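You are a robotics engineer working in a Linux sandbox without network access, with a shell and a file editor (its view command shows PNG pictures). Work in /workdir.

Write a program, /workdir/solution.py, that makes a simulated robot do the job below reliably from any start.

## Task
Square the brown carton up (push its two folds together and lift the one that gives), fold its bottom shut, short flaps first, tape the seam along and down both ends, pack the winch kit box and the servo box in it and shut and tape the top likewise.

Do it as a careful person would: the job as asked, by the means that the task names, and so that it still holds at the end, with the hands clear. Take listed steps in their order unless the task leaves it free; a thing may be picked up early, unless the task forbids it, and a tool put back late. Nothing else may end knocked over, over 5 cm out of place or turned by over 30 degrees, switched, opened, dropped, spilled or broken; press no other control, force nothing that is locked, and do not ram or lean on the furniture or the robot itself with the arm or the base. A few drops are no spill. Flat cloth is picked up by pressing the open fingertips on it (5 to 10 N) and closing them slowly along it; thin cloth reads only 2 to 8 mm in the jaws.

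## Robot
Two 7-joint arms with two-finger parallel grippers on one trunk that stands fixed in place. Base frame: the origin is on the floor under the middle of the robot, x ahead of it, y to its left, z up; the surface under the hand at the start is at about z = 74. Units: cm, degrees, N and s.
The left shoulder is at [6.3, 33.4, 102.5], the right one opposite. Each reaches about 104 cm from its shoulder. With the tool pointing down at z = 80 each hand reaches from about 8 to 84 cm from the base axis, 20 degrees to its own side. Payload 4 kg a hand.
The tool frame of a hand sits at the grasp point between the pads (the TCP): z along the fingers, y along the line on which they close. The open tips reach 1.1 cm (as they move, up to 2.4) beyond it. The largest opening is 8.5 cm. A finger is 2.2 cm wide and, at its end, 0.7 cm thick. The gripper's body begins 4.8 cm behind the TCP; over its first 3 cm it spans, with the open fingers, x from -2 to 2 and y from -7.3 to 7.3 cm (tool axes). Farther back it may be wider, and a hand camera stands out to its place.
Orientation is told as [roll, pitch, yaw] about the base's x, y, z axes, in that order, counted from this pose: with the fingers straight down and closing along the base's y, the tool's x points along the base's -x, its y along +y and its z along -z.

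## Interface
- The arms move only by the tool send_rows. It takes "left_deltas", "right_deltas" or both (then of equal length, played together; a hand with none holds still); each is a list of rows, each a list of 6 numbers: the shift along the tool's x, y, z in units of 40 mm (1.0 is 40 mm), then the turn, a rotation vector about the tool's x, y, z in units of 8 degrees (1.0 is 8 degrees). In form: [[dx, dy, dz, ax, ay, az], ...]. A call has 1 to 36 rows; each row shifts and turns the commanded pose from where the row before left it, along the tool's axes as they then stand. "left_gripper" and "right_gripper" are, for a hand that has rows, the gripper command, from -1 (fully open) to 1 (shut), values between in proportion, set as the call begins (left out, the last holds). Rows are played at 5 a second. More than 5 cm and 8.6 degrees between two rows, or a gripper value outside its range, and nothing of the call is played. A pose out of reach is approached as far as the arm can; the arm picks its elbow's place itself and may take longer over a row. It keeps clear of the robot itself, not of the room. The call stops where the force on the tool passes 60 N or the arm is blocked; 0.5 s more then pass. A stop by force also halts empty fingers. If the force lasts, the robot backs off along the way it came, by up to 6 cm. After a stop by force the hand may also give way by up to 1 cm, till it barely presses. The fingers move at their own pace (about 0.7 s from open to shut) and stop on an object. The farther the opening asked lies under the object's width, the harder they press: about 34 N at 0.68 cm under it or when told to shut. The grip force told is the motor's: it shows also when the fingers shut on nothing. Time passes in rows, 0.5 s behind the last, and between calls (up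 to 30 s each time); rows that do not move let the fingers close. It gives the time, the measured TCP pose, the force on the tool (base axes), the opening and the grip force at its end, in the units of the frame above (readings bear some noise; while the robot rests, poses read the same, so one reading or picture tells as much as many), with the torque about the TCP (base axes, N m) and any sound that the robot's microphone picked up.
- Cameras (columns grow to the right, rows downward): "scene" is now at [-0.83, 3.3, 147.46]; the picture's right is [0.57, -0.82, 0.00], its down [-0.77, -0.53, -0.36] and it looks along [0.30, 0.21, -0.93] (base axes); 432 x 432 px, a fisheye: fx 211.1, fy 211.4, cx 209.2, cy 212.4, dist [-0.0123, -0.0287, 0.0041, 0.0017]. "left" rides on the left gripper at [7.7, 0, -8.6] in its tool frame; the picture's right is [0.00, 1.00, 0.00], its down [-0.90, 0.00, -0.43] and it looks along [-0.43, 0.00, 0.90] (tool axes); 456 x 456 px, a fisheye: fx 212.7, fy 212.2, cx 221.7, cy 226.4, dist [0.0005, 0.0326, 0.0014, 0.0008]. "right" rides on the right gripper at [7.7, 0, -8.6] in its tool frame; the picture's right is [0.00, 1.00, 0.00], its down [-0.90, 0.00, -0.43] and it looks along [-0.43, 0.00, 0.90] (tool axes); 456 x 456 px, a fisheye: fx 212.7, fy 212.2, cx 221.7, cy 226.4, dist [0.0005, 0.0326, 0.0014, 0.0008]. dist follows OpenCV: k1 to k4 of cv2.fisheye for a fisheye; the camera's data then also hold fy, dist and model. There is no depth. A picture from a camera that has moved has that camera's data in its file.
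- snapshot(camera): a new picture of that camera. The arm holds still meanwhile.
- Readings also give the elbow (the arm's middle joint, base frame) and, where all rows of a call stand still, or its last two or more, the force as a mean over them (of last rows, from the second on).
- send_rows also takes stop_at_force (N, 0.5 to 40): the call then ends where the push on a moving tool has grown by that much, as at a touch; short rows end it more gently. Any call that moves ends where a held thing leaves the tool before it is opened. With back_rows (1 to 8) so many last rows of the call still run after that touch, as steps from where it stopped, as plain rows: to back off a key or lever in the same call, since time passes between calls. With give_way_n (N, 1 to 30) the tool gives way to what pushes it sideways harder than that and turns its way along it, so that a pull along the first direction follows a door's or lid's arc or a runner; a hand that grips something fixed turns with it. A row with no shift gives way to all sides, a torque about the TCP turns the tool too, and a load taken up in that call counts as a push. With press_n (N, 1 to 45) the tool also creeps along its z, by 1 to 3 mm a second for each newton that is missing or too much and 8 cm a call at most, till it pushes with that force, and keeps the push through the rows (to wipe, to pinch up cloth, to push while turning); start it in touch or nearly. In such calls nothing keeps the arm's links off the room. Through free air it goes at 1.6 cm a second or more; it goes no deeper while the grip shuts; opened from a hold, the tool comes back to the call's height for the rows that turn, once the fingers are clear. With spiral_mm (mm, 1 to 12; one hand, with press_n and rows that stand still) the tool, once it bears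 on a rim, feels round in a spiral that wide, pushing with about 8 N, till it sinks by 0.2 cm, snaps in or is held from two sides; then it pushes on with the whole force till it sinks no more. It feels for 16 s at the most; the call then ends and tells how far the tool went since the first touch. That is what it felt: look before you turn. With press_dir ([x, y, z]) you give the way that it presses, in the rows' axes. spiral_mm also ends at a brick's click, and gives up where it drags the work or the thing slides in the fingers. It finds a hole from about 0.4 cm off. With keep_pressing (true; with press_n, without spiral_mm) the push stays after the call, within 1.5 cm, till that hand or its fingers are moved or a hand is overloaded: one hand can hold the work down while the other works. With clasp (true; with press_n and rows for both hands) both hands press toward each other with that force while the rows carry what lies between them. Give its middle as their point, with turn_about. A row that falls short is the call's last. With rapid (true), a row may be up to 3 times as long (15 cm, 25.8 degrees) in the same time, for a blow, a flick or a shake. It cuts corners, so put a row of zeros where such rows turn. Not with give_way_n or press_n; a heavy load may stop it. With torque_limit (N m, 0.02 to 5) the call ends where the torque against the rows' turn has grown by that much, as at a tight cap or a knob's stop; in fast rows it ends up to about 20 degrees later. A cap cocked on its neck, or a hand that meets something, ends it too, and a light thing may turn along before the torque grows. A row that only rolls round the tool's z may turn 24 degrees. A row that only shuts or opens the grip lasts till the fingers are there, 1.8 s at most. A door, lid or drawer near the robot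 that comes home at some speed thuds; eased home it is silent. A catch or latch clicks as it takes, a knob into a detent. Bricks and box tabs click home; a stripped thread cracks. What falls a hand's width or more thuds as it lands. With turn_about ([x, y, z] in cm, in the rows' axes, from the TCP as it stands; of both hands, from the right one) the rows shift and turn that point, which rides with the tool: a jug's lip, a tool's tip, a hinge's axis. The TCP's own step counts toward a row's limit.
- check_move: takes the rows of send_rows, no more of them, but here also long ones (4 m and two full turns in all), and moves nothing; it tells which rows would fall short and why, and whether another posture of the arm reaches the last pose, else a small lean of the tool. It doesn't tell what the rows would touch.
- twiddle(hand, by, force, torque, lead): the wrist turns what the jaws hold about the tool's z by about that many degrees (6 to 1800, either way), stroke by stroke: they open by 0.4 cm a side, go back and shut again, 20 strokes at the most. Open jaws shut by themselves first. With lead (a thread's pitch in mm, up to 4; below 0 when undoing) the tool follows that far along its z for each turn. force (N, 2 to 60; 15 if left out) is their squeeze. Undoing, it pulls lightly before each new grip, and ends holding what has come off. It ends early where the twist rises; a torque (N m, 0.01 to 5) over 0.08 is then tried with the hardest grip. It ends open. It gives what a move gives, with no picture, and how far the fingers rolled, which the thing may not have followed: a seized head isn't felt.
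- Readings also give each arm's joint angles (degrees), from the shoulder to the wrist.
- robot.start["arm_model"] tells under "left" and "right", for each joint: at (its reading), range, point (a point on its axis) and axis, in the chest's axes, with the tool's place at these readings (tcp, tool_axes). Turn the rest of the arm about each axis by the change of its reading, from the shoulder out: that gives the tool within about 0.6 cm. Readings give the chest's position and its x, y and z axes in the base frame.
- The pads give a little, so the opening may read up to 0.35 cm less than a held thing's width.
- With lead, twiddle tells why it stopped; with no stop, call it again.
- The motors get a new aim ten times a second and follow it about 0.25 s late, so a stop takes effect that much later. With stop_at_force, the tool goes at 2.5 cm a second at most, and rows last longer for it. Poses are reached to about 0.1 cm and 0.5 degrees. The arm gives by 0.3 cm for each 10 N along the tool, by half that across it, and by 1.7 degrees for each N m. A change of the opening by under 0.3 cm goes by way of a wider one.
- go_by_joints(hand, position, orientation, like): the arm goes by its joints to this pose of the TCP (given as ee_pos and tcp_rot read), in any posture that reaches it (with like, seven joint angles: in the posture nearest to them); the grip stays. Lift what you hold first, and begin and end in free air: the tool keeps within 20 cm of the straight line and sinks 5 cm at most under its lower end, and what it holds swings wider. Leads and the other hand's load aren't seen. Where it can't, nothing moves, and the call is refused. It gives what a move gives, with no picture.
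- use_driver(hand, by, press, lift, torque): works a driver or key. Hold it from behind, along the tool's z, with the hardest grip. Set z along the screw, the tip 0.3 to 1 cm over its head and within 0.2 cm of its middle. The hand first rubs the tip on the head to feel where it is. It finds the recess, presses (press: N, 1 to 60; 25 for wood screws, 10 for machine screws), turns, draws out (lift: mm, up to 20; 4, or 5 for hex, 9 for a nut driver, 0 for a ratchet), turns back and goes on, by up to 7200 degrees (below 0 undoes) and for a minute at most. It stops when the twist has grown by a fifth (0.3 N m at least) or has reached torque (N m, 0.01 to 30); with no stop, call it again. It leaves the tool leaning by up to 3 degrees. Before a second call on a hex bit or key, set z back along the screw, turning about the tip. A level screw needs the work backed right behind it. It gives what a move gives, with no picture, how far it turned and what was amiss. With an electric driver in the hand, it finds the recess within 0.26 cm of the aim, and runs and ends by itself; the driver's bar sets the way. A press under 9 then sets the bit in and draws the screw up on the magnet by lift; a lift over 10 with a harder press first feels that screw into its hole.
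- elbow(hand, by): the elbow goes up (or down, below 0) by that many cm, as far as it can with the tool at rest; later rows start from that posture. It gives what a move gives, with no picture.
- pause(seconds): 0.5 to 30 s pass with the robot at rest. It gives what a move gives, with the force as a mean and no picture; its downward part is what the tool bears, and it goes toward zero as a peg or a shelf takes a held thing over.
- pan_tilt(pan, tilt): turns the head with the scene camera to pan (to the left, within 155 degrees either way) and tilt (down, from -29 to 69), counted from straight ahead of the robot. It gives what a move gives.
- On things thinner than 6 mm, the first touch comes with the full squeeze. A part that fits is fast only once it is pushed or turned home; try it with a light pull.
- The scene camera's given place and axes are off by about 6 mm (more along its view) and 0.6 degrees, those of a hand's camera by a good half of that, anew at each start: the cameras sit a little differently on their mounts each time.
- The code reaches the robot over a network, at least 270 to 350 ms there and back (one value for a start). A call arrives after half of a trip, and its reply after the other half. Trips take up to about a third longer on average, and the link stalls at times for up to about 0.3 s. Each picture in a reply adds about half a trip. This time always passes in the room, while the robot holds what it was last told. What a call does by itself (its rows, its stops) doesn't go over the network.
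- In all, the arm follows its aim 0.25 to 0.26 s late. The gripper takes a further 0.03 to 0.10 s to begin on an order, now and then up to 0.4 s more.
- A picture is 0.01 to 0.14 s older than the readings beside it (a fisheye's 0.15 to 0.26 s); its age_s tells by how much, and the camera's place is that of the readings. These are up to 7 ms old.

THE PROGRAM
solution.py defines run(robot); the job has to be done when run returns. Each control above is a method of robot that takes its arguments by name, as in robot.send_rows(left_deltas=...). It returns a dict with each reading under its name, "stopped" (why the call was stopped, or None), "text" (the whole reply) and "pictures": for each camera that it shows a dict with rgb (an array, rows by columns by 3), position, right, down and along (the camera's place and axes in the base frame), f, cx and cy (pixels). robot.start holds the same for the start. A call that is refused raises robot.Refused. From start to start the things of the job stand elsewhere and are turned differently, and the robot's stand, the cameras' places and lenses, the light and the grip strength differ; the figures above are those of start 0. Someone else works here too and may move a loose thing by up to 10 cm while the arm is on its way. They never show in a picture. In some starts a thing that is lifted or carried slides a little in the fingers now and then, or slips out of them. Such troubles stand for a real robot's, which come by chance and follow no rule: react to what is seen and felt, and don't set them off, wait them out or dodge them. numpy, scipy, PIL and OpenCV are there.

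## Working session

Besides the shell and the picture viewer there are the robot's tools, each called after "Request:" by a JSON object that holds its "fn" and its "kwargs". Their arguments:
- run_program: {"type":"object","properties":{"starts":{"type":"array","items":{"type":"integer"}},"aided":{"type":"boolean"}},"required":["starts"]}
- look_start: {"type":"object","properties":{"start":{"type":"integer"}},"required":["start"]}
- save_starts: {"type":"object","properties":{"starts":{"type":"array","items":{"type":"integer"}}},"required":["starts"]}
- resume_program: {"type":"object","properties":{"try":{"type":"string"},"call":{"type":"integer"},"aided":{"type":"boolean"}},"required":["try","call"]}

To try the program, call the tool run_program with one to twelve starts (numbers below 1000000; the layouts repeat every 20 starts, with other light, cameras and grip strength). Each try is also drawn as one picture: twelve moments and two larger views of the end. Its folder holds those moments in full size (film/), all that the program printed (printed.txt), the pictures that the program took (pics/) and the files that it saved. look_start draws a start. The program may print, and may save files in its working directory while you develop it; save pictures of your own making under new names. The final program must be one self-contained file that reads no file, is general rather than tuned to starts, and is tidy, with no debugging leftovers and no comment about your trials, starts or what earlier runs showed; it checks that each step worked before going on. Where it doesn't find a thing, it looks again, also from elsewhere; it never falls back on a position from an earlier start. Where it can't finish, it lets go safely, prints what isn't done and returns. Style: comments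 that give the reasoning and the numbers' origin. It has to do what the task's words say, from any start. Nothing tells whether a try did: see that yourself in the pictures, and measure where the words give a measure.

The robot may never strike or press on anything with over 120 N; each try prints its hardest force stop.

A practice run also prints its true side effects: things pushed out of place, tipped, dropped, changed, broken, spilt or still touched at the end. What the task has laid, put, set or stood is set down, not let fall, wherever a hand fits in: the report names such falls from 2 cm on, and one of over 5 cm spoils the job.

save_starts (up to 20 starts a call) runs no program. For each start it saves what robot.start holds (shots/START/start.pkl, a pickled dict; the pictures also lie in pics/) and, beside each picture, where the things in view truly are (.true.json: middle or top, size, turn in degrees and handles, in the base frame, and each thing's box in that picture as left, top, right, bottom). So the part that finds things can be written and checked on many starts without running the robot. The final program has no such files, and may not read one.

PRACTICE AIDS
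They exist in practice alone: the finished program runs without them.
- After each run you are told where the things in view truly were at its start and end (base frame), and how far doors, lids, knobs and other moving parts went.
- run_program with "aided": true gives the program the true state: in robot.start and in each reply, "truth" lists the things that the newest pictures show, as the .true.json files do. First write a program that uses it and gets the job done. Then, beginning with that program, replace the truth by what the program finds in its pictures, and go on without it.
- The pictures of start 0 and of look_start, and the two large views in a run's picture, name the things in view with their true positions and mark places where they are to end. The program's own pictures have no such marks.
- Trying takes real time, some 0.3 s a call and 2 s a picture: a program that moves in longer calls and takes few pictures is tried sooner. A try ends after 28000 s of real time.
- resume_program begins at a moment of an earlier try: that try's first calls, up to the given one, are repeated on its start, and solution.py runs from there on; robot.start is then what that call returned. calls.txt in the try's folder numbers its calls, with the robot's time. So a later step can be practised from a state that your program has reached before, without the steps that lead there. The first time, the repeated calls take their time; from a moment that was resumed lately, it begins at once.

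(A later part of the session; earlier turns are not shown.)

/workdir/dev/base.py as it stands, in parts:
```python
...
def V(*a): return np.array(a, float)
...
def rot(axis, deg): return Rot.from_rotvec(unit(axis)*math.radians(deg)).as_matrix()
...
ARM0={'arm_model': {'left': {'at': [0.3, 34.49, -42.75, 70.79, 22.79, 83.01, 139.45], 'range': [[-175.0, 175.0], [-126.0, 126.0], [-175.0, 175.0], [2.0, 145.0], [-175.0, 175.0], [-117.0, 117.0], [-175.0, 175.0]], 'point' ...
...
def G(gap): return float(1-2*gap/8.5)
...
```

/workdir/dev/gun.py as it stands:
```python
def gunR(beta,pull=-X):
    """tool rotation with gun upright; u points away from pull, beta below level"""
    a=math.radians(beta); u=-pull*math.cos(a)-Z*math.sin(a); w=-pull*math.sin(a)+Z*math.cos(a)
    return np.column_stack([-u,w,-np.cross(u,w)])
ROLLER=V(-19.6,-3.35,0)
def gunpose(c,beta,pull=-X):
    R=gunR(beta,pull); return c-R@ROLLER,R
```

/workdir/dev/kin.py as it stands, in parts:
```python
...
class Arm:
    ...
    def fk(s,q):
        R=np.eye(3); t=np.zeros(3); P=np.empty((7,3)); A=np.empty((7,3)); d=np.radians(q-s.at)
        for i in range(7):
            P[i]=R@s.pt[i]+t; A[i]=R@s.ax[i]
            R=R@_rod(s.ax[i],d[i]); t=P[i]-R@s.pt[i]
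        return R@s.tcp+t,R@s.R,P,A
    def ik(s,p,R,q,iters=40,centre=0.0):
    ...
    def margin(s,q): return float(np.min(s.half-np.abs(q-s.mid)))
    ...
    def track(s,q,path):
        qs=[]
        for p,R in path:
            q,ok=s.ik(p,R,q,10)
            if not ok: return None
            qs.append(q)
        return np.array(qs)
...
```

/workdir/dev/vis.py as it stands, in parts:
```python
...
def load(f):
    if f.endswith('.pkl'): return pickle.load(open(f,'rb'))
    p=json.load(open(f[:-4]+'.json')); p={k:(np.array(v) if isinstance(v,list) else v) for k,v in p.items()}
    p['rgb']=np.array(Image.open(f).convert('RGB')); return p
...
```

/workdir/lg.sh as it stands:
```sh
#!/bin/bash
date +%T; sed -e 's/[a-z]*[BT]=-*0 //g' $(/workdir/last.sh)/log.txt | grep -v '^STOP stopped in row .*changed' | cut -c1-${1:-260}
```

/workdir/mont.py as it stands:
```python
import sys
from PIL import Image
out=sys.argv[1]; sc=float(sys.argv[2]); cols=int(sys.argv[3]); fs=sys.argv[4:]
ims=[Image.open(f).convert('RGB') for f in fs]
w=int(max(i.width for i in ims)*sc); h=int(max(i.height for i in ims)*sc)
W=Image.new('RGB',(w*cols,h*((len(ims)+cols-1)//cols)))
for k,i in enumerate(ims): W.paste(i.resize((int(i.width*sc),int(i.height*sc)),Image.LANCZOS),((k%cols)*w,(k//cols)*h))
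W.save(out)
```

View /workdir/tmp/lay.png

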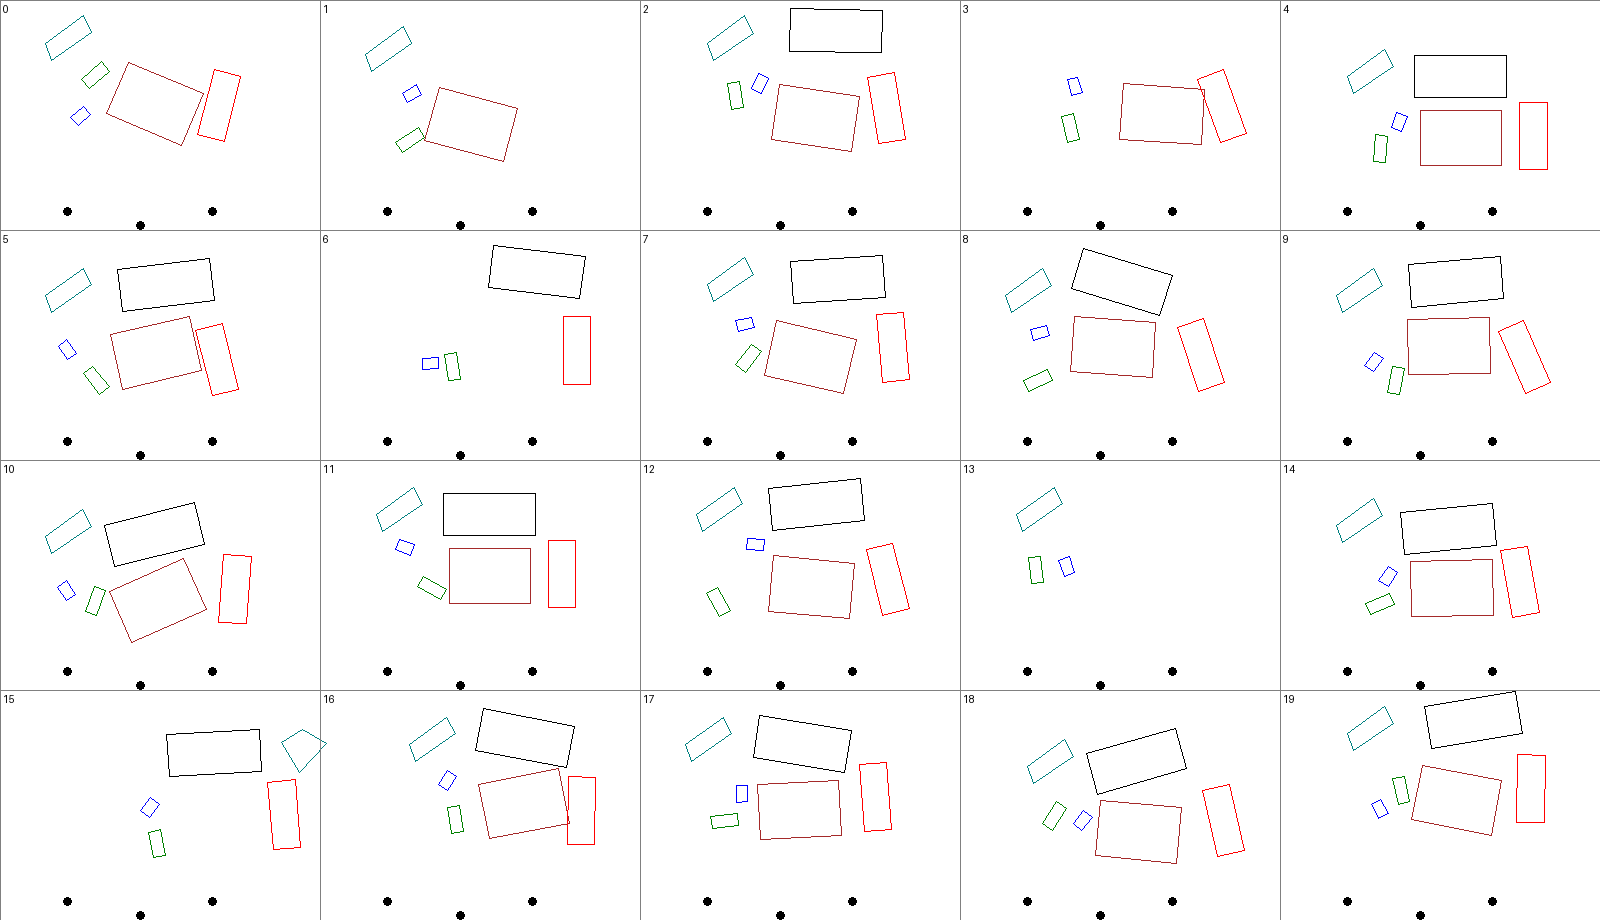

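```bash
cd /workdir; cat > tmp/k9.py <<'E'
import sys
exec(open('dev/base.py').read()+open('dev/kin.py').read()+open('dev/gun.py').read())
ROLLER=V(-18.9,-3.35,.7)
A=Arm(ARM0,'right')
def segd(p,q,r,s,n=12):
    a=p+(q-p)*np.linspace(0,1,n)[:,None]; d=s-r; t=np.clip((a-r)@d/(d@d),0,1)
    return np.linalg.norm(a-r-t[:,None]*d,axis=1).min()
KP=[(14,6,78),(14,0,78),(14,-6.5,78),(12.5,0,78),(6,1.2,78),(0,1.2,76),(-7,1.2,70),(-9,1.2,58),(-11,1.2,44),(-13,-1.5,44),(-12.5,-5.8,44),(-14.5,-5,54),(-14.5,2,60)]
def ev(cx,cy,psi,dl,top):
    GR=rot(Y,dl)@rot(Z,180); c=V(cx,cy,top); e=rot(Z,psi)@X
    path=[];G=[]
    for s,z,be in KP:
        R=gunR(be,-e); p=c+e*s+Z*z-R@ROLLER; path.append((p,R@GR)); G.append((p+R[:,0]*10.5,c+e*s+Z*z+R@V(10.5,5.95,0)))
    best=None
    for q0 in ([-25,73,-64,56,-49,82,-76],):
        q,ok=A.ik(*path[0],q0,60)
        qs=A.track(q,path) if ok else None
        if qs is None: return None
        m=min(A.margin(x) for x in qs); col=99; foot=0; low=999
        for x,(he,roll),(p,R) in zip(qs,G,path):
            t,_,P,_=A.fk(x); W=p-R[:,2]*31
            col=min(col,segd(p,he,V(6,-33,74),V(6,-33,106))-7.5,segd(p-R[:,2]*6,W,V(6,-33,74),V(6,-33,106))-9.4,segd(p-R[:,2]*6,W,P[1],P[3])-9.4,segd(p,he,P[1],P[3])-7.5)
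            for pt,r in ((W,5),(p-R[:,2]*15,5),(roll,5.4),((W+P[3])/2,5)):
                if pt[2]<104: foot=max(foot,pt[0]+r*1.06-(pt[2]-74)*.364)
            low=min(low,W[2])
        return m,col,foot,low
for dl in (17,8,25):
  for psi in (0,8,16):
    print('delta',dl,'psi',psi)
    for cx in (37,40,43,47):
        s=f'{cx}: '
        for cy in (-26,-22,-18,-14,-10,-5,0):
            r=[ev(cx,cy,psi,dl,t) for t in (91.9,84.8)]
            s+= f'{cy}:'+('   --     ' if None in r else f'{min(x[0] for x in r):3.0f}/{min(x[1] for x in r):3.0f}/{max(x[2] for x in r)-cx:2.0f}')+' '
        print(s)
E
python3 tmp/k9.py
```

```text
delta 17 psi 0
37: -26:  6/ -1/18 -22: -0/ -1/18 -18: -6/  0/18 -14:-11/  1/18 -10:-16/  0/18 -5:-20/ -2/18 0:-20/ -2/18 
40: -26:  9/ -1/18 -22:  3/  2/18 -18: -2/  3/18 -14: -7/  4/18 -10:-11/  3/18 -5:-13/  2/18 0:-13/  2/18 
43: -26: 12/  1/18 -22:  7/  4/18 -18:  2/  6/18 -14: -2/  7/18 -10: -5/  6/18 -5: -7/  5/18 0: -7/  5/18 
47: -26: 17/  4/18 -22: 12/  6/18 -18:  8/  9/18 -14:  4/ 10/18 -10:  2/  9/18 -5: -0/  8/18 0:  0/  8/18 
delta 17 psi 8
37: -26: 14/ -6/19 -22:  8/ -2/19 -18:  3/  1/19 -14: -2/  2/19 -10: -6/  4/19 -5:-10/  4/19 0:-11/  3/19 
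40: -26: 17/ -4/19 -22: 12/ -1/19 -18:  7/  3/19 -14:  2/  5/19 -10: -1/  7/19 -5: -4/  6/19 0: -5/  6/19 
43: -26: 21/ -2/19 -22: 16/  1/19 -18: 11/  4/19 -14:  7/  7/19 -10:  4/  9/19 -5:  1/  9/19 0:  0/  9/19 
47: -26: 20/  2/19 -22: 21/  4/19 -18: 17/  6/19 -14: 13/  9/19 -10: 11/ 13/19 -5:  8/ 12/19 0:  8/ 12/19 
delta 17 psi 16
37: -26: 21/ -6/23 -22: 16/ -6/23 -18: 11/ -2/23 -14:  6/  2/23 -10:  3/  5/23 -5: -1/  7/23 0: -2/  7/23 
40: -26: 20/ -3/23 -22: 20/ -4/23 -18: 15/ -1/23 -14: 11/  3/23 -10:  8/  7/23 -5:  5/ 10/23 0:  3/ 10/23 
43: -26: 17/ -0/23 -22: 21/ -1/23 -18: 19/  1/23 -14: 16/  4/23 -10: 13/  8/23 -5: 10/ 12/23 0:  9/ 12/23 
47: -26: 11/  3/23 -22: 16/  3/23 -18: 20/  4/23 -14: 22/  7/23 -10: 20/ 10/23 -5: 17/ 14/23 0: 16/ 15/23 
delta 8 psi 0
37: -26:  5/ -2/18 -22: -2/ -2/18 -18: -8/ -1/18 -14:-15/ -1/18 -10:-22/ -3/18 -5:   --      0:   --      
40: -26:  7/ -1/18 -22:  1/  1/18 -18: -5/  2/18 -14:-11/  2/18 -10:-16/  0/18 -5:-21/ -2/18 0:-22/ -3/18 
43: -26: 10/  1/18 -22:  4/  4/18 -18: -2/  5/18 -14: -7/  5/18 -10:-11/  3/18 -5:-14/  1/18 0:-15/  1/18 
47: -26: 14/  4/18 -22:  9/  6/18 -18:  4/  9/18 -14: -0/  8/18 -10: -4/  7/18 -5: -6/  5/18 0: -7/  5/18 
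delta 8 psi 8
37: -26: 13/ -6/17 -22:  7/ -2/17 -18:  0/  0/17 -14: -5/  1/17 -10:-10/  2/17 -5:-16/  1/17 0:-18/ -1/17 
40: -26: 16/ -4/17 -22: 10/ -1/17 -18:  4/  3/17 -14: -1/  4/17 -10: -6/  5/17 -5:-10/  4/17 0:-12/  3/17 
43: -26: 19/ -2/17 -22: 13/  1/17 -18:  8/  4/17 -14:  3/  7/17 -10: -1/  8/17 -5: -4/  6/17 0: -6/  6/17 
47: -26: 24/  2/17 -22: 18/  4/17 -18: 13/  6/17 -14:  9/  9/17 -10:  6/ 11/17 -5:  3/ 10/17 0:  2/  9/17 
delta 8 psi 16
37: -26: 20/ -5/21 -22: 15/ -6/21 -18:  9/ -2/21 -14:  4/  2/21 -10: -1/  4/21 -5: -5/  6/21 0: -8/  5/21 
40: -26: 21/ -3/21 -22: 18/ -4/21 -18: 13/ -1/21 -14:  8/  3/21 -10:  4/  6/21 -5:  0/  8/21 0: -2/  7/21 
43: -26: 20/ -0/21 -22: 22/ -1/21 -18: 17/  1/21 -14: 13/  4/21 -10:  9/  8/21 -5:  5/ 11/21 0:  4/ 10/21 
47: -26: 16/  3/21 -22: 20/  3/21 -18: 23/  4/21 -14: 19/  7/21 -10: 16/ 10/21 -5: 12/ 13/21 0: 11/ 13/21 
delta 25 psi 0
37: -26:  7/ -1/18 -22:  1/  0/18 -18: -4/  2/18 -14: -8/  3/18 -10:-11/  3/18 -5:-13/  2/18 0:-12/  2/18 
40: -26: 10/ -1/18 -22:  5/  3/18 -18:  1/  4/18 -14: -3/  6/18 -10: -6/  6/18 -5: -7/  5/18 0: -7/  5/18 
43: -26: 14/  1/18 -22:  9/  4/18 -18:  5/  7/18 -14:  2/  9/18 -10: -0/  8/18 -5: -2/  7/18 0: -1/  8/18 
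47: -26: 20/  4/18 -22: 15/  6/18 -18: 12/  9/18 -14:  9/ 12/18 -10:  7/ 11/18 -5:  6/ 11/18 0:  6/ 11/18 
delta 25 psi 8
37: -26: 14/ -6/21 -22:  9/ -2/21 -18:  4/  2/21 -14:  0/  4/21 -10: -3/  5/21 -5: -5/  6/21 0: -5/  6/21 
40: -26: 18/ -4/21 -22: 13/ -1/21 -18:  9/  3/21 -14:  5/  6/21 -10:  2/  8/21 -5:  1/  9/21 0:  1/  9/21 
43: -26: 20/ -2/21 -22: 17/  1/21 -18: 13/  4/21 -14: 10/  7/21 -10:  8/ 11/21 -5:  6/ 11/21 0:  6/ 11/21 
47: -26: 15/  2/21 -22: 20/  4/21 -18: 20/  6/21 -14: 17/  9/21 -10: 15/ 13/21 -5: 13/ 14/21 0: 13/ 14/21 
delta 25 psi 16
37: -26: 20/ -6/25 -22: 16/ -6/25 -18: 12/ -2/25 -14:  8/  2/25 -10:  5/  6/25 -5:  3/  9/25 0:  3/ 10/25 
40: -26: 16/ -3/25 -22: 21/ -4/25 -18: 17/ -1/25 -14: 13/  3/25 -10: 11/  7/25 -5:  9/ 11/25 0:  8/ 12/25 
43: -26: 13/ -1/25 -22: 17/ -1/25 -18: 21/  1/25 -14: 18/  4/25 -10: 16/  8/25 -5: 14/ 12/25 0: 14/ 14/25 
47: -26:  7/  3/25 -22: 11/  3/25 -18: 16/  4/25 -14: 19/  7/25 -10: 23/ 10/25 -5: 21/ 14/25 0: 21/ 16/25 
```

```bash
cd /workdir; python3 - <<'E'
s=open('tmp/k9.py').read()
s=s[:s.index('for dl in (17,8,25)')]
s+='''
for top in (91.9,84.8):
 for dl in (17,):
  for psi in (6,12,18):
    print('top',top,'delta',dl,'psi',psi)
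    for cx in (35,38,41,44):
        s=f'{cx}: '
        for cy in (-22,-18,-14,-10,-5):
            r=ev(cx,cy,psi,dl,top)
            s+= f'{cy}:'+('   --     ' if r is None else f'{r[0]:3.0f}/{r[1]:3.0f}/{r[2]:2.0f}')+' '
        print(s)
'''
open('tmp/k10.py','w').write(s)
E
python3 tmp/k10.py
```

```text
top 91.9 delta 17 psi 6
35: -22:  4/ -2/51 -18: -2/ -1/51 -14: -7/  0/51 -10:-12/  2/51 -5:-16/  0/51 
38: -22:  7/  0/54 -18:  2/  2/54 -14: -3/  3/54 -10: -7/  4/54 -5:-10/  3/54 
41: -22: 11/  1/57 -18:  6/  5/57 -14:  2/  6/57 -10: -2/  7/57 -5: -5/  6/57 
44: -22: 15/  3/60 -18: 10/  6/60 -14:  6/  9/60 -10:  3/ 10/60 -5:  1/  9/60 
top 91.9 delta 17 psi 12
35: -22: 10/ -3/54 -18:  4/ -1/54 -14: -1/  1/54 -10: -5/  3/54 -5: -9/  4/54 
38: -22: 13/ -2/57 -18:  8/  1/57 -14:  4/  4/57 -10: -0/  5/57 -5: -3/  7/57 
41: -22: 17/ -1/60 -18: 12/  2/60 -14:  8/  5/60 -10:  5/  8/60 -5:  2/  9/60 
44: -22: 21/  1/63 -18: 17/  4/63 -14: 13/  7/63 -10: 10/ 10/63 -5:  7/ 12/63 
top 91.9 delta 17 psi 18
35: -22: 15/ -5/56 -18: 10/ -2/56 -14:  5/  1/56 -10:  2/  3/56 -5: -2/  6/56 
38: -22: 19/ -4/59 -18: 14/ -1/59 -14: 10/  2/59 -10:  6/  6/59 -5:  3/  9/59 
41: -22: 23/ -1/62 -18: 19/  0/62 -14: 15/  3/62 -10: 11/  7/62 -5:  9/ 11/62 
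44: -22: 20/  1/65 -18: 23/  3/65 -14: 20/  5/65 -10: 17/  8/65 -5: 14/ 12/65 
top 84.8 delta 17 psi 6
35: -22:  6/ -2/53 -18:  0/ -1/53 -14: -5/  0/53 -10: -9/  2/53 -5:-12/  2/53 
38: -22:  9/ -1/56 -18:  4/  2/56 -14: -1/  3/56 -10: -4/  4/56 -5: -7/  5/56 
41: -22: 13/  0/59 -18:  8/  4/59 -14:  4/  6/59 -10:  1/  7/59 -5: -2/  8/59 
44: -22: 17/  2/62 -18: 12/  5/62 -14:  9/  9/62 -10:  6/ 10/62 -5:  4/ 10/62 
top 84.8 delta 17 psi 12
35: -22: 11/ -4/56 -18:  6/ -1/56 -14:  1/  1/56 -10: -2/  3/56 -5: -6/  5/56 
38: -22: 15/ -4/59 -18: 10/  0/59 -14:  6/  4/59 -10:  2/  5/59 -5: -0/  7/59 
41: -22: 19/ -2/62 -18: 14/  1/62 -14: 10/  5/62 -10:  7/  8/62 -5:  5/ 10/62 
44: -22: 23/  0/65 -18: 19/  3/65 -14: 15/  6/65 -10: 12/ 10/65 -5: 10/ 13/65 
top 84.8 delta 17 psi 18
35: -22: 17/ -7/59 -18: 12/ -3/59 -14:  7/  1/59 -10:  4/  3/59 -5:  1/  6/59 
38: -22: 21/ -5/62 -18: 16/ -3/62 -14: 12/  1/62 -10:  9/  5/62 -5:  6/  9/62 
41: -22: 22/ -3/65 -18: 20/ -1/65 -14: 17/  2/65 -10: 14/  6/65 -5: 11/ 11/65 
44: -22: 18/  0/68 -18: 22/  2/68 -14: 22/  4/68 -10: 19/  7/68 -5: 17/ 12/68 
```

```bash
cd /workdir
python3 mont.py tmp/m.png 0.85 5 $(for n in $(seq 0 19); do echo shots/$n/pics/000_scene.png; done); python3 - <<'E'
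import pickle
for n in range(20):
    s=pickle.load(open(f'/workdir/shots/{n}/start.pkl','rb'))
    print(n,s['left_ee_pos'],s['right_ee_pos'],[round(x) for x in s['left_joint angles']],[round(x) for x in s['right_joint angles']],s['left_tcp_rot'],s['chest position'])
print(s.keys()); print({k:v for k,v in s['pictures']['left'].items() if k!='rgb'})
E
```

```text
0 [49.23, 37.06, 98.63] [44.78, -10.44, 107.37] [40, 34, 73, 95, -33, 77, -142] [12, 21, -27, 78, 10, 84, 142] [0.0, 0.0, 0.0] [-0.01, -0.0, 102.48]
1 [44.03, 31.91, 104.5] [37.28, -4.88, 105.92] [-50, 30, -81, 93, 30, 82, 147] [36, 16, -8, 86, 2, 79, 136] [0.0, -0.1, 0.0] [-0.01, 0.01, 102.48]
2 [48.12, 25.25, 99.48] [48.16, -25.2, 99.82] [-28, 31, -60, 92, 28, 74, 144] [-32, 35, -70, 91, 34, 78, 138] [0.0, 0.0, 0.0] [0.01, 0.02, 102.48]
3 [44.27, 12.43, 105.4] [45.26, -30.08, 104.45] [4, 21, -34, 83, 12, 80, 141] [-46, 37, -88, 91, 37, 88, 137] [0.0, 0.0, 0.0] [0.0, -0.02, 102.49]
4 [52.8, 12.82, 102.88] [46.73, -27.78, 106.94] [0, 34, -43, 71, 23, 83, 139] [-39, 33, -79, 85, 32, 89, 141] [0.0, 0.0, 0.0] [0.0, -0.01, 102.48]
5 [45.68, 29.42, 101.99] [52.99, -12.02, 100.74] [-42, 31, -73, 94, 30, 78, 145] [5, 34, -34, 73, 18, 79, 142] [0.0, 0.0, 0.0] [0.02, 0.0, 102.47]
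6 [44.49, 11.62, 105.28] [47.39, -26.6, 105.6] [5, 22, -35, 82, 13, 80, 139] [-36, 34, -78, 85, 34, 87, 139] [0.0, 0.0, 0.0] [-0.01, 0.01, 102.5]
7 [49.88, 21.6, 104.28] [49.53, -22.43, 104.74] [-8, 24, -34, 81, 14, 79, 153] [-24, 32, -63, 81, 28, 84, 141] [0.0, 0.0, 0.0] [-0.0, -0.0, 102.46]
8 [51.59, 38.3, 106.21] [53.01, -11.9, 97.86] [33, 30, 68, 80, -28, 88, -148] [5, 35, -33, 76, 19, 74, 141] [0.0, -0.1, 0.0] [0.0, 0.01, 102.48]
9 [52.27, 24.19, 97.45] [49.25, -22.98, 99.73] [-27, 44, -71, 86, 42, 80, 134] [-22, 31, -55, 89, 26, 74, 144] [0.0, 0.0, 0.0] [0.01, 0.0, 102.49]
10 [52.82, 41.08, 104.97] [45.13, -8.74, 105.08] [11, 25, 33, 77, -13, 82, -159] [18, 23, -21, 79, 8, 80, 141] [0.0, 0.0, 0.0] [0.01, -0.01, 102.48]
11 [47.99, 25.48, 99.07] [52.47, -14.15, 102.71] [-19, 25, -42, 93, 18, 69, 153] [2, 32, -36, 73, 18, 81, 144] [0.0, 0.0, 0.0] [0.0, -0.0, 102.48]
12 [50.95, 18.88, 104.46] [51.14, -18.37, 98.15] [-12, 30, -49, 77, 23, 83, 144] [-10, 33, -46, 84, 24, 73, 142] [0.0, 0.0, 0.0] [0.01, -0.01, 102.48]
13 [50.15, 20.95, 102.51] [44.44, -11.8, 106.45] [-24, 39, -73, 82, 37, 86, 132] [4, 22, -36, 81, 13, 82, 140] [0.0, 0.0, 0.0] [0.01, -0.01, 102.5]
14 [47.42, 26.56, 104.32] [48.22, -25.09, 106.54] [-21, 21, -42, 87, 14, 77, 158] [-32, 33, -73, 82, 31, 88, 140] [0.1, 0.0, 0.2] [0.0, 0.02, 102.48]
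15 [37.58, -1.76, 103.56] [51.69, -47.79, 103.2] [50, 23, 3, 80, -1, 78, 133] [14, 30, 55, 80, -25, 82, -140] [0.0, 0.0, 0.0] [-0.0, -0.0, 102.49]
16 [52.98, 12.15, 99.09] [52.19, -34.82, 98.98] [5, 34, -33, 75, 19, 76, 142] [-40, 39, -66, 86, 36, 79, 151] [0.0, 0.0, 0.1] [0.01, -0.0, 102.46]
17 [46.36, 28.36, 103.65] [44.21, -12.63, 107.82] [-38, 28, -68, 90, 26, 80, 147] [7, 20, -31, 80, 10, 83, 143] [0.0, 0.0, 0.0] [0.0, 0.01, 102.49]
18 [50.16, 20.9, 102.94] [47.17, -27.04, 108.22] [-10, 26, -39, 82, 16, 78, 150] [-36, 31, -75, 82, 30, 90, 143] [0.0, 0.0, 0.0] [0.0, -0.0, 102.49]
19 [48.85, 23.77, 102.25] [49.37, -22.76, 97.45] [-7, 22, -28, 87, 10, 74, 158] [-23, 34, -58, 91, 30, 72, 140] [0.0, 0.0, 0.1] [-0.0, -0.01, 102.47]
dict_keys(['stopped', 'text', 'time_s', 'left_ee_pos', 'left_tcp_rot', 'left_wrist_force', 'left_ft_torque', 'left_finger_gap', 'left_grip_force', 'left_joint angles', 'left_elbow', 'right_ee_pos', 'right_tcp_rot', 'right_wrist_force', 'right_ft_torque', 'right_finger_gap', 'right_grip_force', 'right_joint angles', 'right_elbow', 'chest position', 'chest axes', 'head pan, tilt', 'pictures', 'arm_model'])
{'position': array([ 41.2 ,  23.82, 110.9 ]), 'right': array([-2.e-04,  1.e+00, -2.e-04]), 'down': array([9.017e-01, 3.000e-04, 4.323e-01]), 'along': array([ 4.323e-01, -1.000e-04, -9.017e-01]), 'f': 212.7, 'cx': 221.7, 'cy': 226.4, 'fy': 212.2, 'dist': array([0.0005, 0.0326, 0.0014, 0.0008]), 'model': 'fisheye', 'age_s': 0.184}
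```

View /workdir/tmp/m.png

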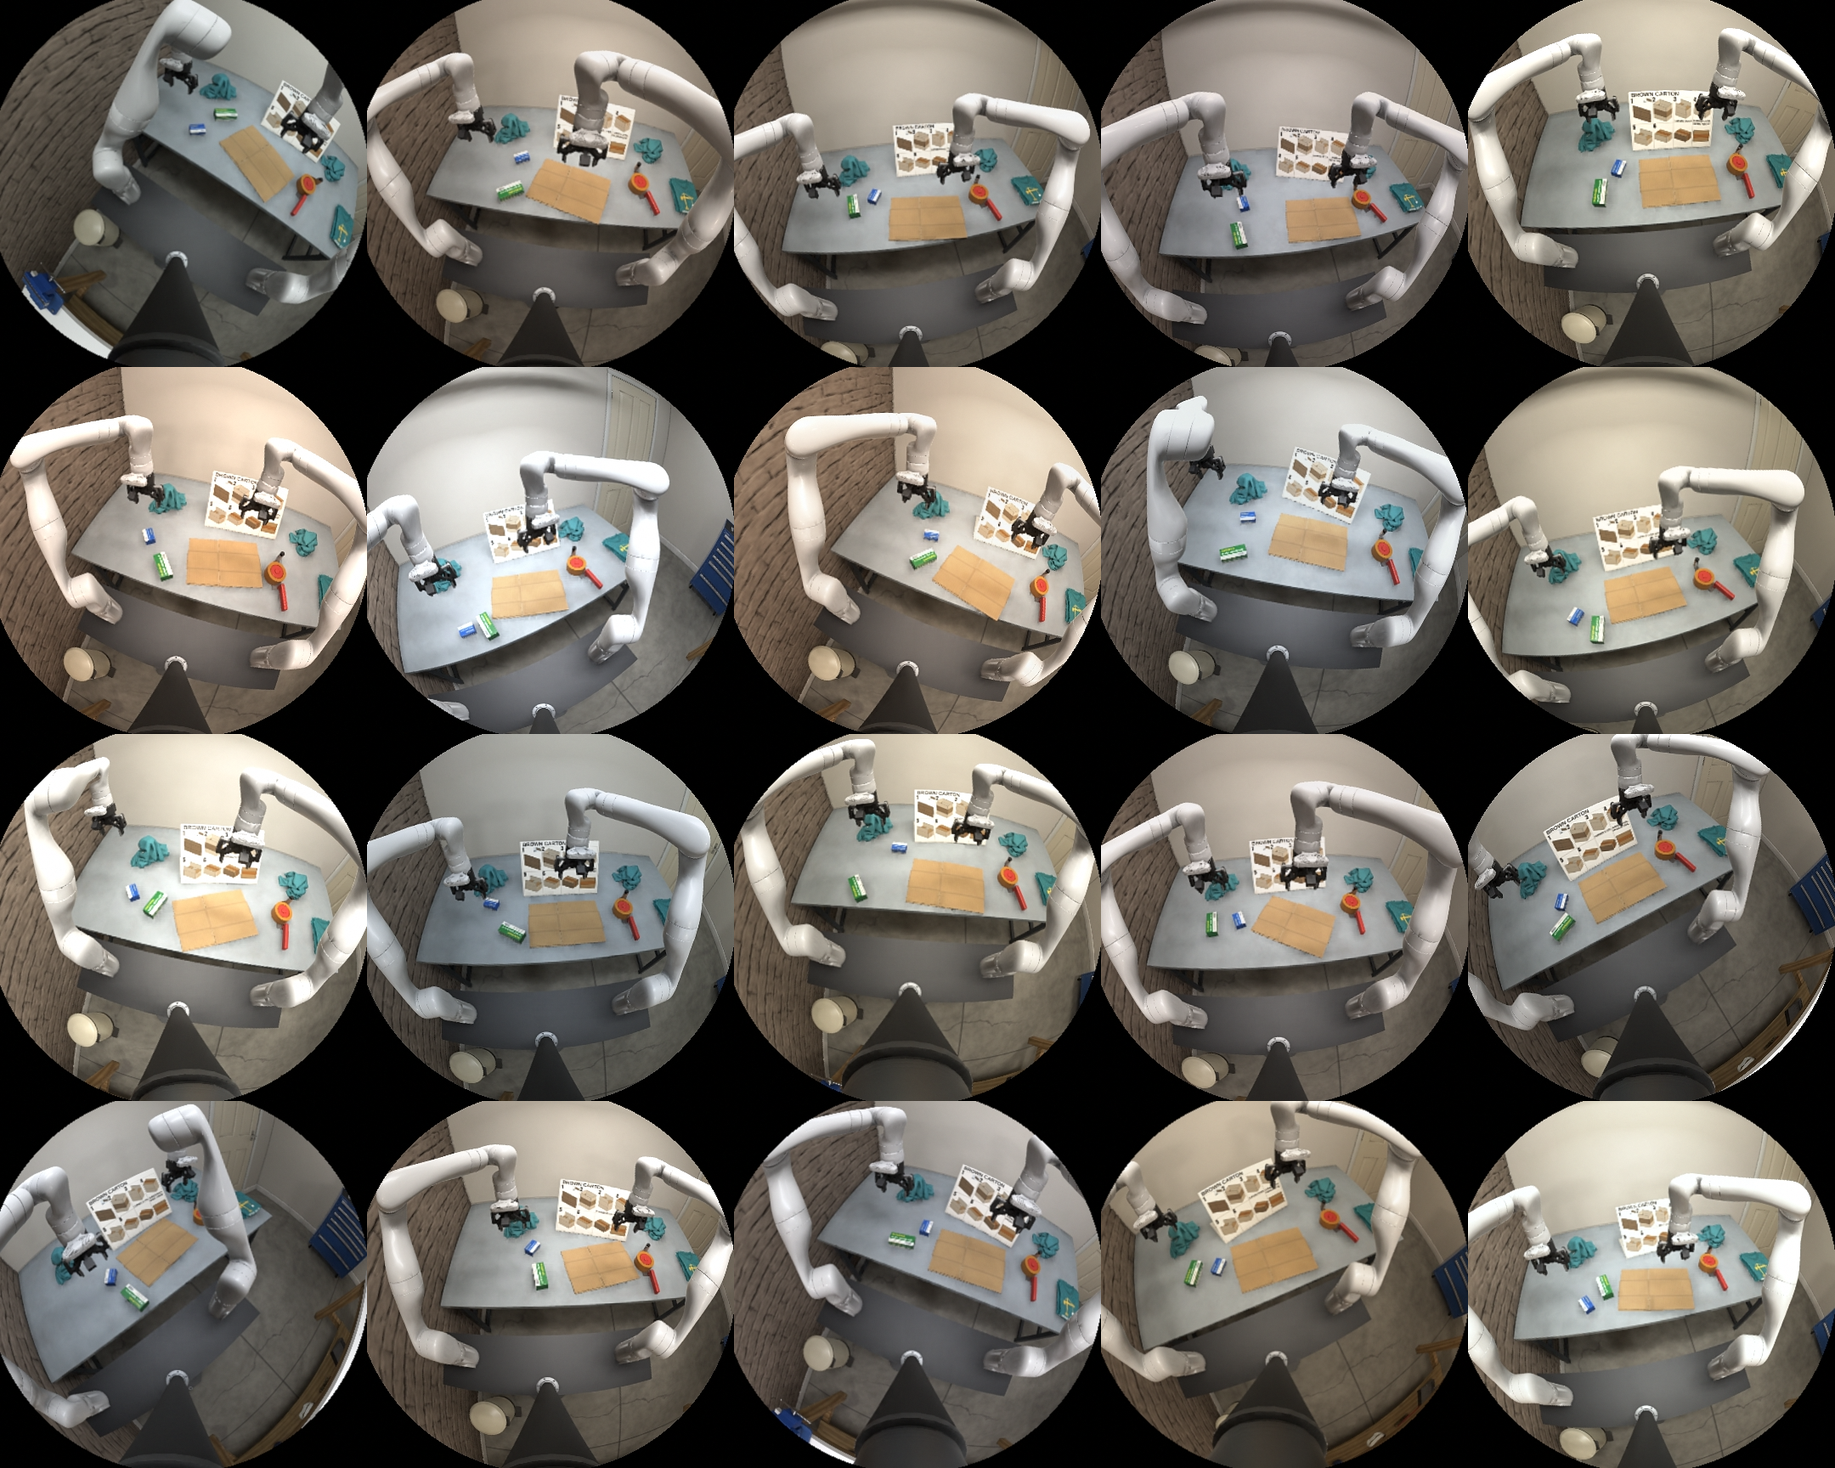

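```bash
cd /workdir; for f in e10 e12 e13 e14 e15 e17; do echo "#### $f"; cat dev/$f.py | cut -c1-220; done; for r in 013 014 016; do echo == $r; sed -e 's/[a-z]*[BT]=-*0 //g' runs/${r}_start12/log.txt | cut -c1-200 | grep -v '^STOP' | head -40; done; tail -3 runs/016_start12/calls.txt; ls runs/046_start12/pics | head
```

```text
#### e10
def run(robot):
    b=Bot(robot)
    T=things(robot.start['truth'])
    c=V(*T['brown carton']['centre']); c[2]=74; yaw=T['brown carton']['yaw']
    ef=rot(Z,yaw+90)@X; el=np.cross(Z,ef)
    b.call('pan_tilt',pan=-12,tilt=55)
    square(b,c,el)
#### e12
def run(robot):
    b=Bot(robot)
    ef=rot(Z,-5)@X; el=np.cross(Z,ef)
    b.move('right',b.cmd['right'][0]+Z*10-el*8)
    c=V(44.35,-15.55,81.7)
    turn(b,c,el,11.2,0,90,c+el*3+Z*(12.65-7.7))
    state(b,'end',('scene',))
#### e13
def swivel(b,c,el,to,deg):
    h='right'; ef=np.cross(el,Z)
    def pose(u):
        Q=rot(Z,deg*u); n=Q@-ef
        return V(*(c+(to-c)*u+n*7.67)[:2],96.2),frame(-Z,y=n)
    path=[pose(u) for u in np.linspace(0,1,25)]
    p,R=path[0]
    b.grip(h,G(4)); b.enter(h,(p+Z*10,R),*path[::3])
    b.move(h,p,R,step=2); b.grip(h,1); b.show('pinch'); state(b)
    b.play({h:path}); b.show('turned'); state(b)
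    b.grip(h,G(3)); b.move(h,b.cmd[h][0]+Z*10); return state(b,'sw')
def run(robot):
    b=Bot(robot)
    ef=rot(Z,-5)@X; el=np.cross(Z,ef)
    c=V(44.75,-12.65,0); to=V(47,-13,0)
    b.move('left',b.cmd['left'][0]+Y*15)
    swivel(b,c,el,to,95)
#### e14
def run(robot):
    b=Bot(robot)
    ef=rot(Z,-5)@X; el=np.cross(Z,ef)
    c=V(44.75,-12.65,91.35); S={'left':1,'right':-1}
    P=lambda h,f,cl=0:flap_pose(c+S[h]*el*11.15,-S[h]*el,f,5.5,clear=cl)
    b.play({h:[b.cmd[h]] for h in S},{h:1 for h in S})
    for h in S:
        p,R=P(h,0,2); b.enter(h,(p+Z*8,R),(p,R),P(h,90),P(h,135))
    b.play({h:b.line(h,P(h,0,2),P(h,0,.3),step=2) for h in S})
    f0=0
    for f1 in (30,60,90,0,110,0,135,0):
        fs=np.arange(f0,f1+.1*np.sign(f1-f0),5*np.sign(f1-f0))
        b.play({h:[P(h,f) for f in fs]+[P(h,f1)]*4 for h in S}); log(f1,b.last['left_mean force'],b.last['right_mean force']); state(b,f'f{f1}'); f0=f1
#### e15
def swivel(b,c,el,to,deg):
    h='right'; ef=np.cross(el,Z)
    def pose(u):
        Q=rot(Z,deg*u); n=Q@-ef
        return V(*(c+(to-c)*u+n*7.67)[:2],96.2),frame(-Z,y=n)
    path=[pose(u) for u in np.linspace(0,1,25)]
    p,R=path[0]
    b.grip(h,G(4)); b.enter(h,(p+Z*10,R),*path[::3])
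    b.move(h,p,R,step=2); b.grip(h,1); b.show('pinch'); state(b)
    b.play({h:path}); b.show('turned'); state(b)
    b.grip(h,G(3)); b.move(h,b.cmd[h][0]+Z*10); return state(b,'sw')
def run(robot):
    b=Bot(robot); S={'left':1,'right':-1}
    ef=rot(Z,-5)@X; el=np.cross(Z,ef)
    c=V(44.85,-12.7,0); to=V(47,-13,0)
    b.play({h:b.line(h,(b.cmd[h][0]+Z*10+Y*S[h]*10,None)) for h in S})
    T=swivel(b,c,el,to,95)
    c=(V(*T['brown carton front bottom flap']['centre'])+V(*T['brown carton back bottom flap']['centre']))/2; c[2]=91.72; log('c',c)
    P=lambda h,f,cl=0:flap_pose(c+S[h]*Y*7.67,-S[h]*Y,f,5.0,30,clear=cl)
    b.play({h:[b.cmd[h]] for h in S},{h:1 for h in S})
    for h in ('right','left'):
        p,R=P(h,0,2); b.enter(h,(p+Z*8,R),(p,R),P(h,90))
    b.play({h:b.line(h,P(h,0,2),P(h,0,.3),step=2) for h in S})
    f0=0
    for f1 in (30,60,80,90,98,30):
        fs=np.arange(f0,f1+.1*np.sign(f1-f0),4*np.sign(f1-f0))
        b.play({h:[P(h,f) for f in fs]+[P(h,f1)]*4 for h in S}); b.show(f1); state(b,f'f{f1}'); f0=f1
    b.play({h:b.line(h,(b.cmd[h][0]+Z*10+Y*S[h]*10,None)) for h in S})
    # gun
    g=V(48,-48.9,76.9); u=rot(Z,14)@X; w=np.cross(Z,u)
    p=g-u*5.5-w*1.7; R=frame(-Z,y=w)
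    b.grip('right',G(6)); b.joints('right',p+Z*14,R,like=[-67,52,-92,96,52,87,151]); b.move('right',p+Z*14,R)
    b.move('right',p,R,step=2); b.grip('right',1); b.held['right']=True; b.move('right',p+Z*30,step=2); b.show('gun',q=True)
    b.grip('left',G(6.5)); p=c-X*7; b.enter('left',(p+Z*12,R0),(p,R0),(p-X*10+Z*10+Y*10,R0))
    b.move('left',p+Z*7); b.move('left',p+Z*2.6,step=.4); b.show('hold'); state(b)
    b.move('left',p+Z*1.9,step=.2); b.show('hold'); state(b,'hold')
#### e17
def run(robot):
    b=Bot(robot); b.held['right']=True
    b.play({'left':[b.cmd['left']]*5},press_n=16,keep_pressing=True); b.show('press')
    y=-12.8; xe=58.3; zt=91.9
    g=lambda x,z,be:gunpose(V(x,y,z),be)
    p,R=g(xe+4,100,90)
    b.move('right',*gunpose(V(43,-42,86),75),turn=6); b.move('right',*gunpose(V(52,-28,98),85)); b.move('right',p,R,step=3); b.show('up',q=True); state(b,'t0')
    b.move('right',*g(xe+3,87,90),step=2); b.move('right',*g(xe+.5,87,90),step=.3,stop_at_force=3); b.show('wall'); state(b,'t1',('scene','right'))
    b.move('right',*g(xe+.9,87,90),step=.3); b.show('wall')
    b.move('right',*g(xe+.9,zt,90),step=.5); b.show('corner'); state(b,'t2')
    b.play({'right':[g(xe+.9*math.cos(a),zt+.9*math.sin(a),90) for a in np.radians(np.arange(10,91,10))]}); b.show('top'); state(b,'t3')
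    b.move('right',*g(xe-7,zt+.9,90),step=.5); b.show('top'); T=state(b,'t4',('scene','right','left')); log(list(T))
    b.move('right',*g(xe-2,zt+8,90),step=1); b.show('lift'); T=state(b,'t5',('scene','right','left')); log(list(T))
== 013
enter right [(19, 21, [-23, 15, -28, 106, 10, 61, -104])]
enter left [(30, 38, [15, 28, -24, 88, 5, 62, -123])]
[at] #7 L [46.2, 5.8, 76.5] F[0.1, 1.1, 3.6] g0.01 R [42.7, -34.5, 76.6] F[-0.8, -0.9, -0.2] g0.0
[up] #9 L [46.5, 7.4, 76.5] F[1.7, 22.9, 4.4] g0.01 R [42.8, -31.4, 79.2] F[-2.0, -24.9, 3.3] g0.0
[up] #10 L [46.4, 6.5, 76.5] F[0.9, 8.6, 1.5] g0.01 R [42.8, -31.9, 82.1] F[-0.7, -7.0, 0.7] g0.0
<u> backW=159 leftW=21 | [45.1, -5.9, 74.4] yaw -95.0 tilt 1
C -35.18828880128685 6.398574249550762
[45] #11 L [46.1, 3.6, 76.5] F[0.8, 4.0, -1.6] g0.01 R [43.2, -30.9, 88.1] F[0.0, -3.6, 0.5] g0.0
<a45> backW=138 leftW=42 | [44.9, -8.9, 74.8] yaw -94.0 tilt 3
[70] #12 L [45.9, 1.4, 76.5] F[0.4, 2.8, -0.6] g0.01 R [43.2, -27.6, 91.6] F[0.4, -1.9, 1.3] g0.0
<a70> backW=112 leftW=68 | [44.7, -11.2, 74.6] yaw -95.0 tilt 2
[90] #13 L [45.7, -0.2, 76.7] F[0.0, 1.3, -1.2] g0.01 R [43.6, -23.9, 92.3] F[-0.8, -2.8, 0.3] g0.0
<a90> backW=89 leftW=91 | [44.5, -13.4, 74.7] yaw -95.0 tilt 1
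[110] #14 L [45.7, -1.2, 76.6] F[0.3, 0.6, 0.3] g0.01 R [44.0, -20.6, 91.7] F[-0.8, 0.3, 7.6] g0.0
<a110> backW=75 leftW=105 | [44.4, -15.2, 74.2] yaw -95.0 tilt 0
[down] #15 L [45.7, -1.2, 76.6] F[0.4, -0.1, -0.5] g0.01 R [44.0, -20.5, 91.7] F[0.7, -0.2, 3.2] g0.0
<d1> backW=75 leftW=105 | [44.4, -15.2, 74.2] yaw -95.0 tilt 0
[120] #16 L [46.0, 2.8, 78.1] F[0.7, -0.4, 0.4] g0.01 R [44.2, -17.9, 90.7] F[0.9, 3.5, 11.3] g0.0
<d2> backW=64 leftW=116 rightW=116 | [44.4, -15.2, 74.2] yaw -95.0 tilt 0
LAG right 3.1 [40.9, 51.4, -7.8, 77.0, 31.5, 91.4, -154.9] 
[over] #18 L [47.1, 13.0, 90.7] F[-0.8, 0.2, 1.0] g0.01 R [44.6, -14.1, 87.7] F[2.6, -13.4, 46.7] g0.0
<d3> backW=45 leftW=135 rightW=135 | [44.4, -15.7, 74.2] yaw -95.0 tilt 0
[off] #20 L [47.1, 13.0, 90.6] F[0.9, -0.1, -0.5] g0.01 R [44.0, -22.2, 90.8] F[-0.6, 1.6, 3.6] g0.0
<d4> backW=66 leftW=114 rightW=114 | [44.3, -18.9, 74.2] yaw -94.0 tilt 0
== 014
[over] #2 L [47.2, 13.0, 90.1] F[-1.2, -0.4, 0.2] g0.03 R [44.4, -14.6, 87.6] F[1.2, 2.0, 3.0] g0.02
<d3> backW=45 leftW=135 rightW=135 | [44.4, -14.9, 74.2] yaw -95.0 tilt 0
[120] #3 L [47.2, 13.0, 90.1] F[-0.3, -0.2, 0.8] g0.03 R [44.3, -17.2, 89.5] F[-0.1, 0.0, 1.1] g0.02
<> backW=56 leftW=124 rightW=124 | [44.5, -15.0, 74.2] yaw -95.0 tilt 0
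[105] #4 L [47.2, 13.0, 90.1] F[0.0, 1.0, 0.9] g0.03 R [44.0, -20.8, 91.2] F[0.1, 1.5, 4.8] g0.02
<> backW=72 leftW=108 | [44.4, -15.1, 74.2] yaw -95.0 tilt 0
[off] #5 L [47.2, 13.0, 90.1] F[-0.2, 0.0, 0.8] g0.03 R [43.6, -23.8, 92.1] F[0.6, 0.0, 0.7] g0.02
<> backW=84 leftW=96 | [44.4, -15.1, 74.2] yaw -95.0 tilt 0
[off] #6 L [47.2, 13.0, 90.1] F[0.3, -0.4, -0.8] g0.03 R [43.5, -26.7, 92.4] F[0.7, -0.2, 0.5] g0.02
<> backW=94 leftW=86 | [44.4, -15.1, 74.2] yaw -95.0 tilt 0
[off] #7 L [47.2, 13.0, 90.1] F[-0.4, -0.3, -0.3] g0.03 R [43.1, -29.7, 92.8] F[0.3, 0.1, 1.5] g0.02
<> backW=94 leftW=86 | [44.4, -15.1, 74.2] yaw -95.0 tilt 0
[off] #8 L [47.2, 13.0, 90.1] F[0.0, 0.3, 0.0] g0.03 R [42.6, -34.8, 94.7] F[-0.2, -1.4, -0.3] g0.02
<d4> backW=94 leftW=86 | [44.4, -15.1, 74.2] yaw -95.0 tilt 0
<> backW=94 leftW=86 | [44.4, -15.1, 74.2] yaw -95.0 tilt 0
== 016
enter right [(31, 24, [-50, 38, -16, 105, 134, -86, -36])]
enter left [(32, 34, [-10, 38, -21, 109, 109, -63, -40])]
[touch] #8 L [45.5, -2.0, 82.5] F[-0.3, -0.2, 0.0] g5.0 R [43.2, -29.3, 82.4] F[0.8, 0.2, 0.6] g4.97
<q0> backW=94 leftW=86 rightW=86 | [44.4, -15.1, 74.2] yaw -95.0 tilt 0
["left joints allow a turn about the tool's z of: [250.0, -160.0]", "right joints allow a turn about the tool's z of: [180.0, -230.0]"]
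[clasp] #9 L [45.6, -2.1, 82.5] F[0.2, 8.4, 1.3] g5.04 R [43.2, -29.3, 82.4] F[-1.3, -8.9, 2.0] g5.0
<> backW=94 leftW=86 rightW=86 | [44.4, -15.1, 74.2] yaw -95.0 tilt 0
["left joints allow a turn about the tool's z of: [330.0, -70.0]", "right joints allow a turn about the tool's z of: [90.0, -320.0]"]
[turned] #10 L [45.9, 0.7, 87.6] F[0.0, 7.3, -1.1] g5.04 q[-10, 69, -16, 106, 100, -76, -98] R [43.5, -26.0, 87.5] F[-0.6, -7.9, -0.2] g5.0 q[-35, 67, 0, 107, 119, -93, -95]
<q1> backW=90 leftW=90 rightW=90 | [37.2, -12.0, 87.6] yaw -95.0 tilt 90
["left joints allow a turn about the tool's z of: [330.0, -70.0]", "right joints allow a turn about the tool's z of: [90.0, -320.0]"]
[down] #11 L [45.9, 0.7, 86.6] F[-0.5, 7.9, 2.0] g5.04 R [43.4, -26.0, 86.5] F[-1.2, -8.3, 2.3] g5.04
<q2> backW=90 leftW=90 rightW=90 | [37.2, -12.0, 86.6] yaw -95.0 tilt 90
[off] #12 L [46.1, 3.2, 86.6] F[-0.1, 0.1, 0.0] g5.0 R [43.1, -28.5, 86.4] F[-0.4, 0.0, -0.3] g4.97
<q3> backW=90 leftW=90 rightW=90 | [37.1, -12.0, 86.6] yaw -95.0 tilt 90
<end> backW=90 leftW=90 rightW=90 | [37.1, -12.0, 86.6] yaw -95.0 tilt 90
55 133.0 s snapshot
56 135.5 s send_rows
57 135.8 s snapshot
185_scene.json
185_scene.png
206_scene.json
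206_scene.png
207_left.json
207_left.png
```

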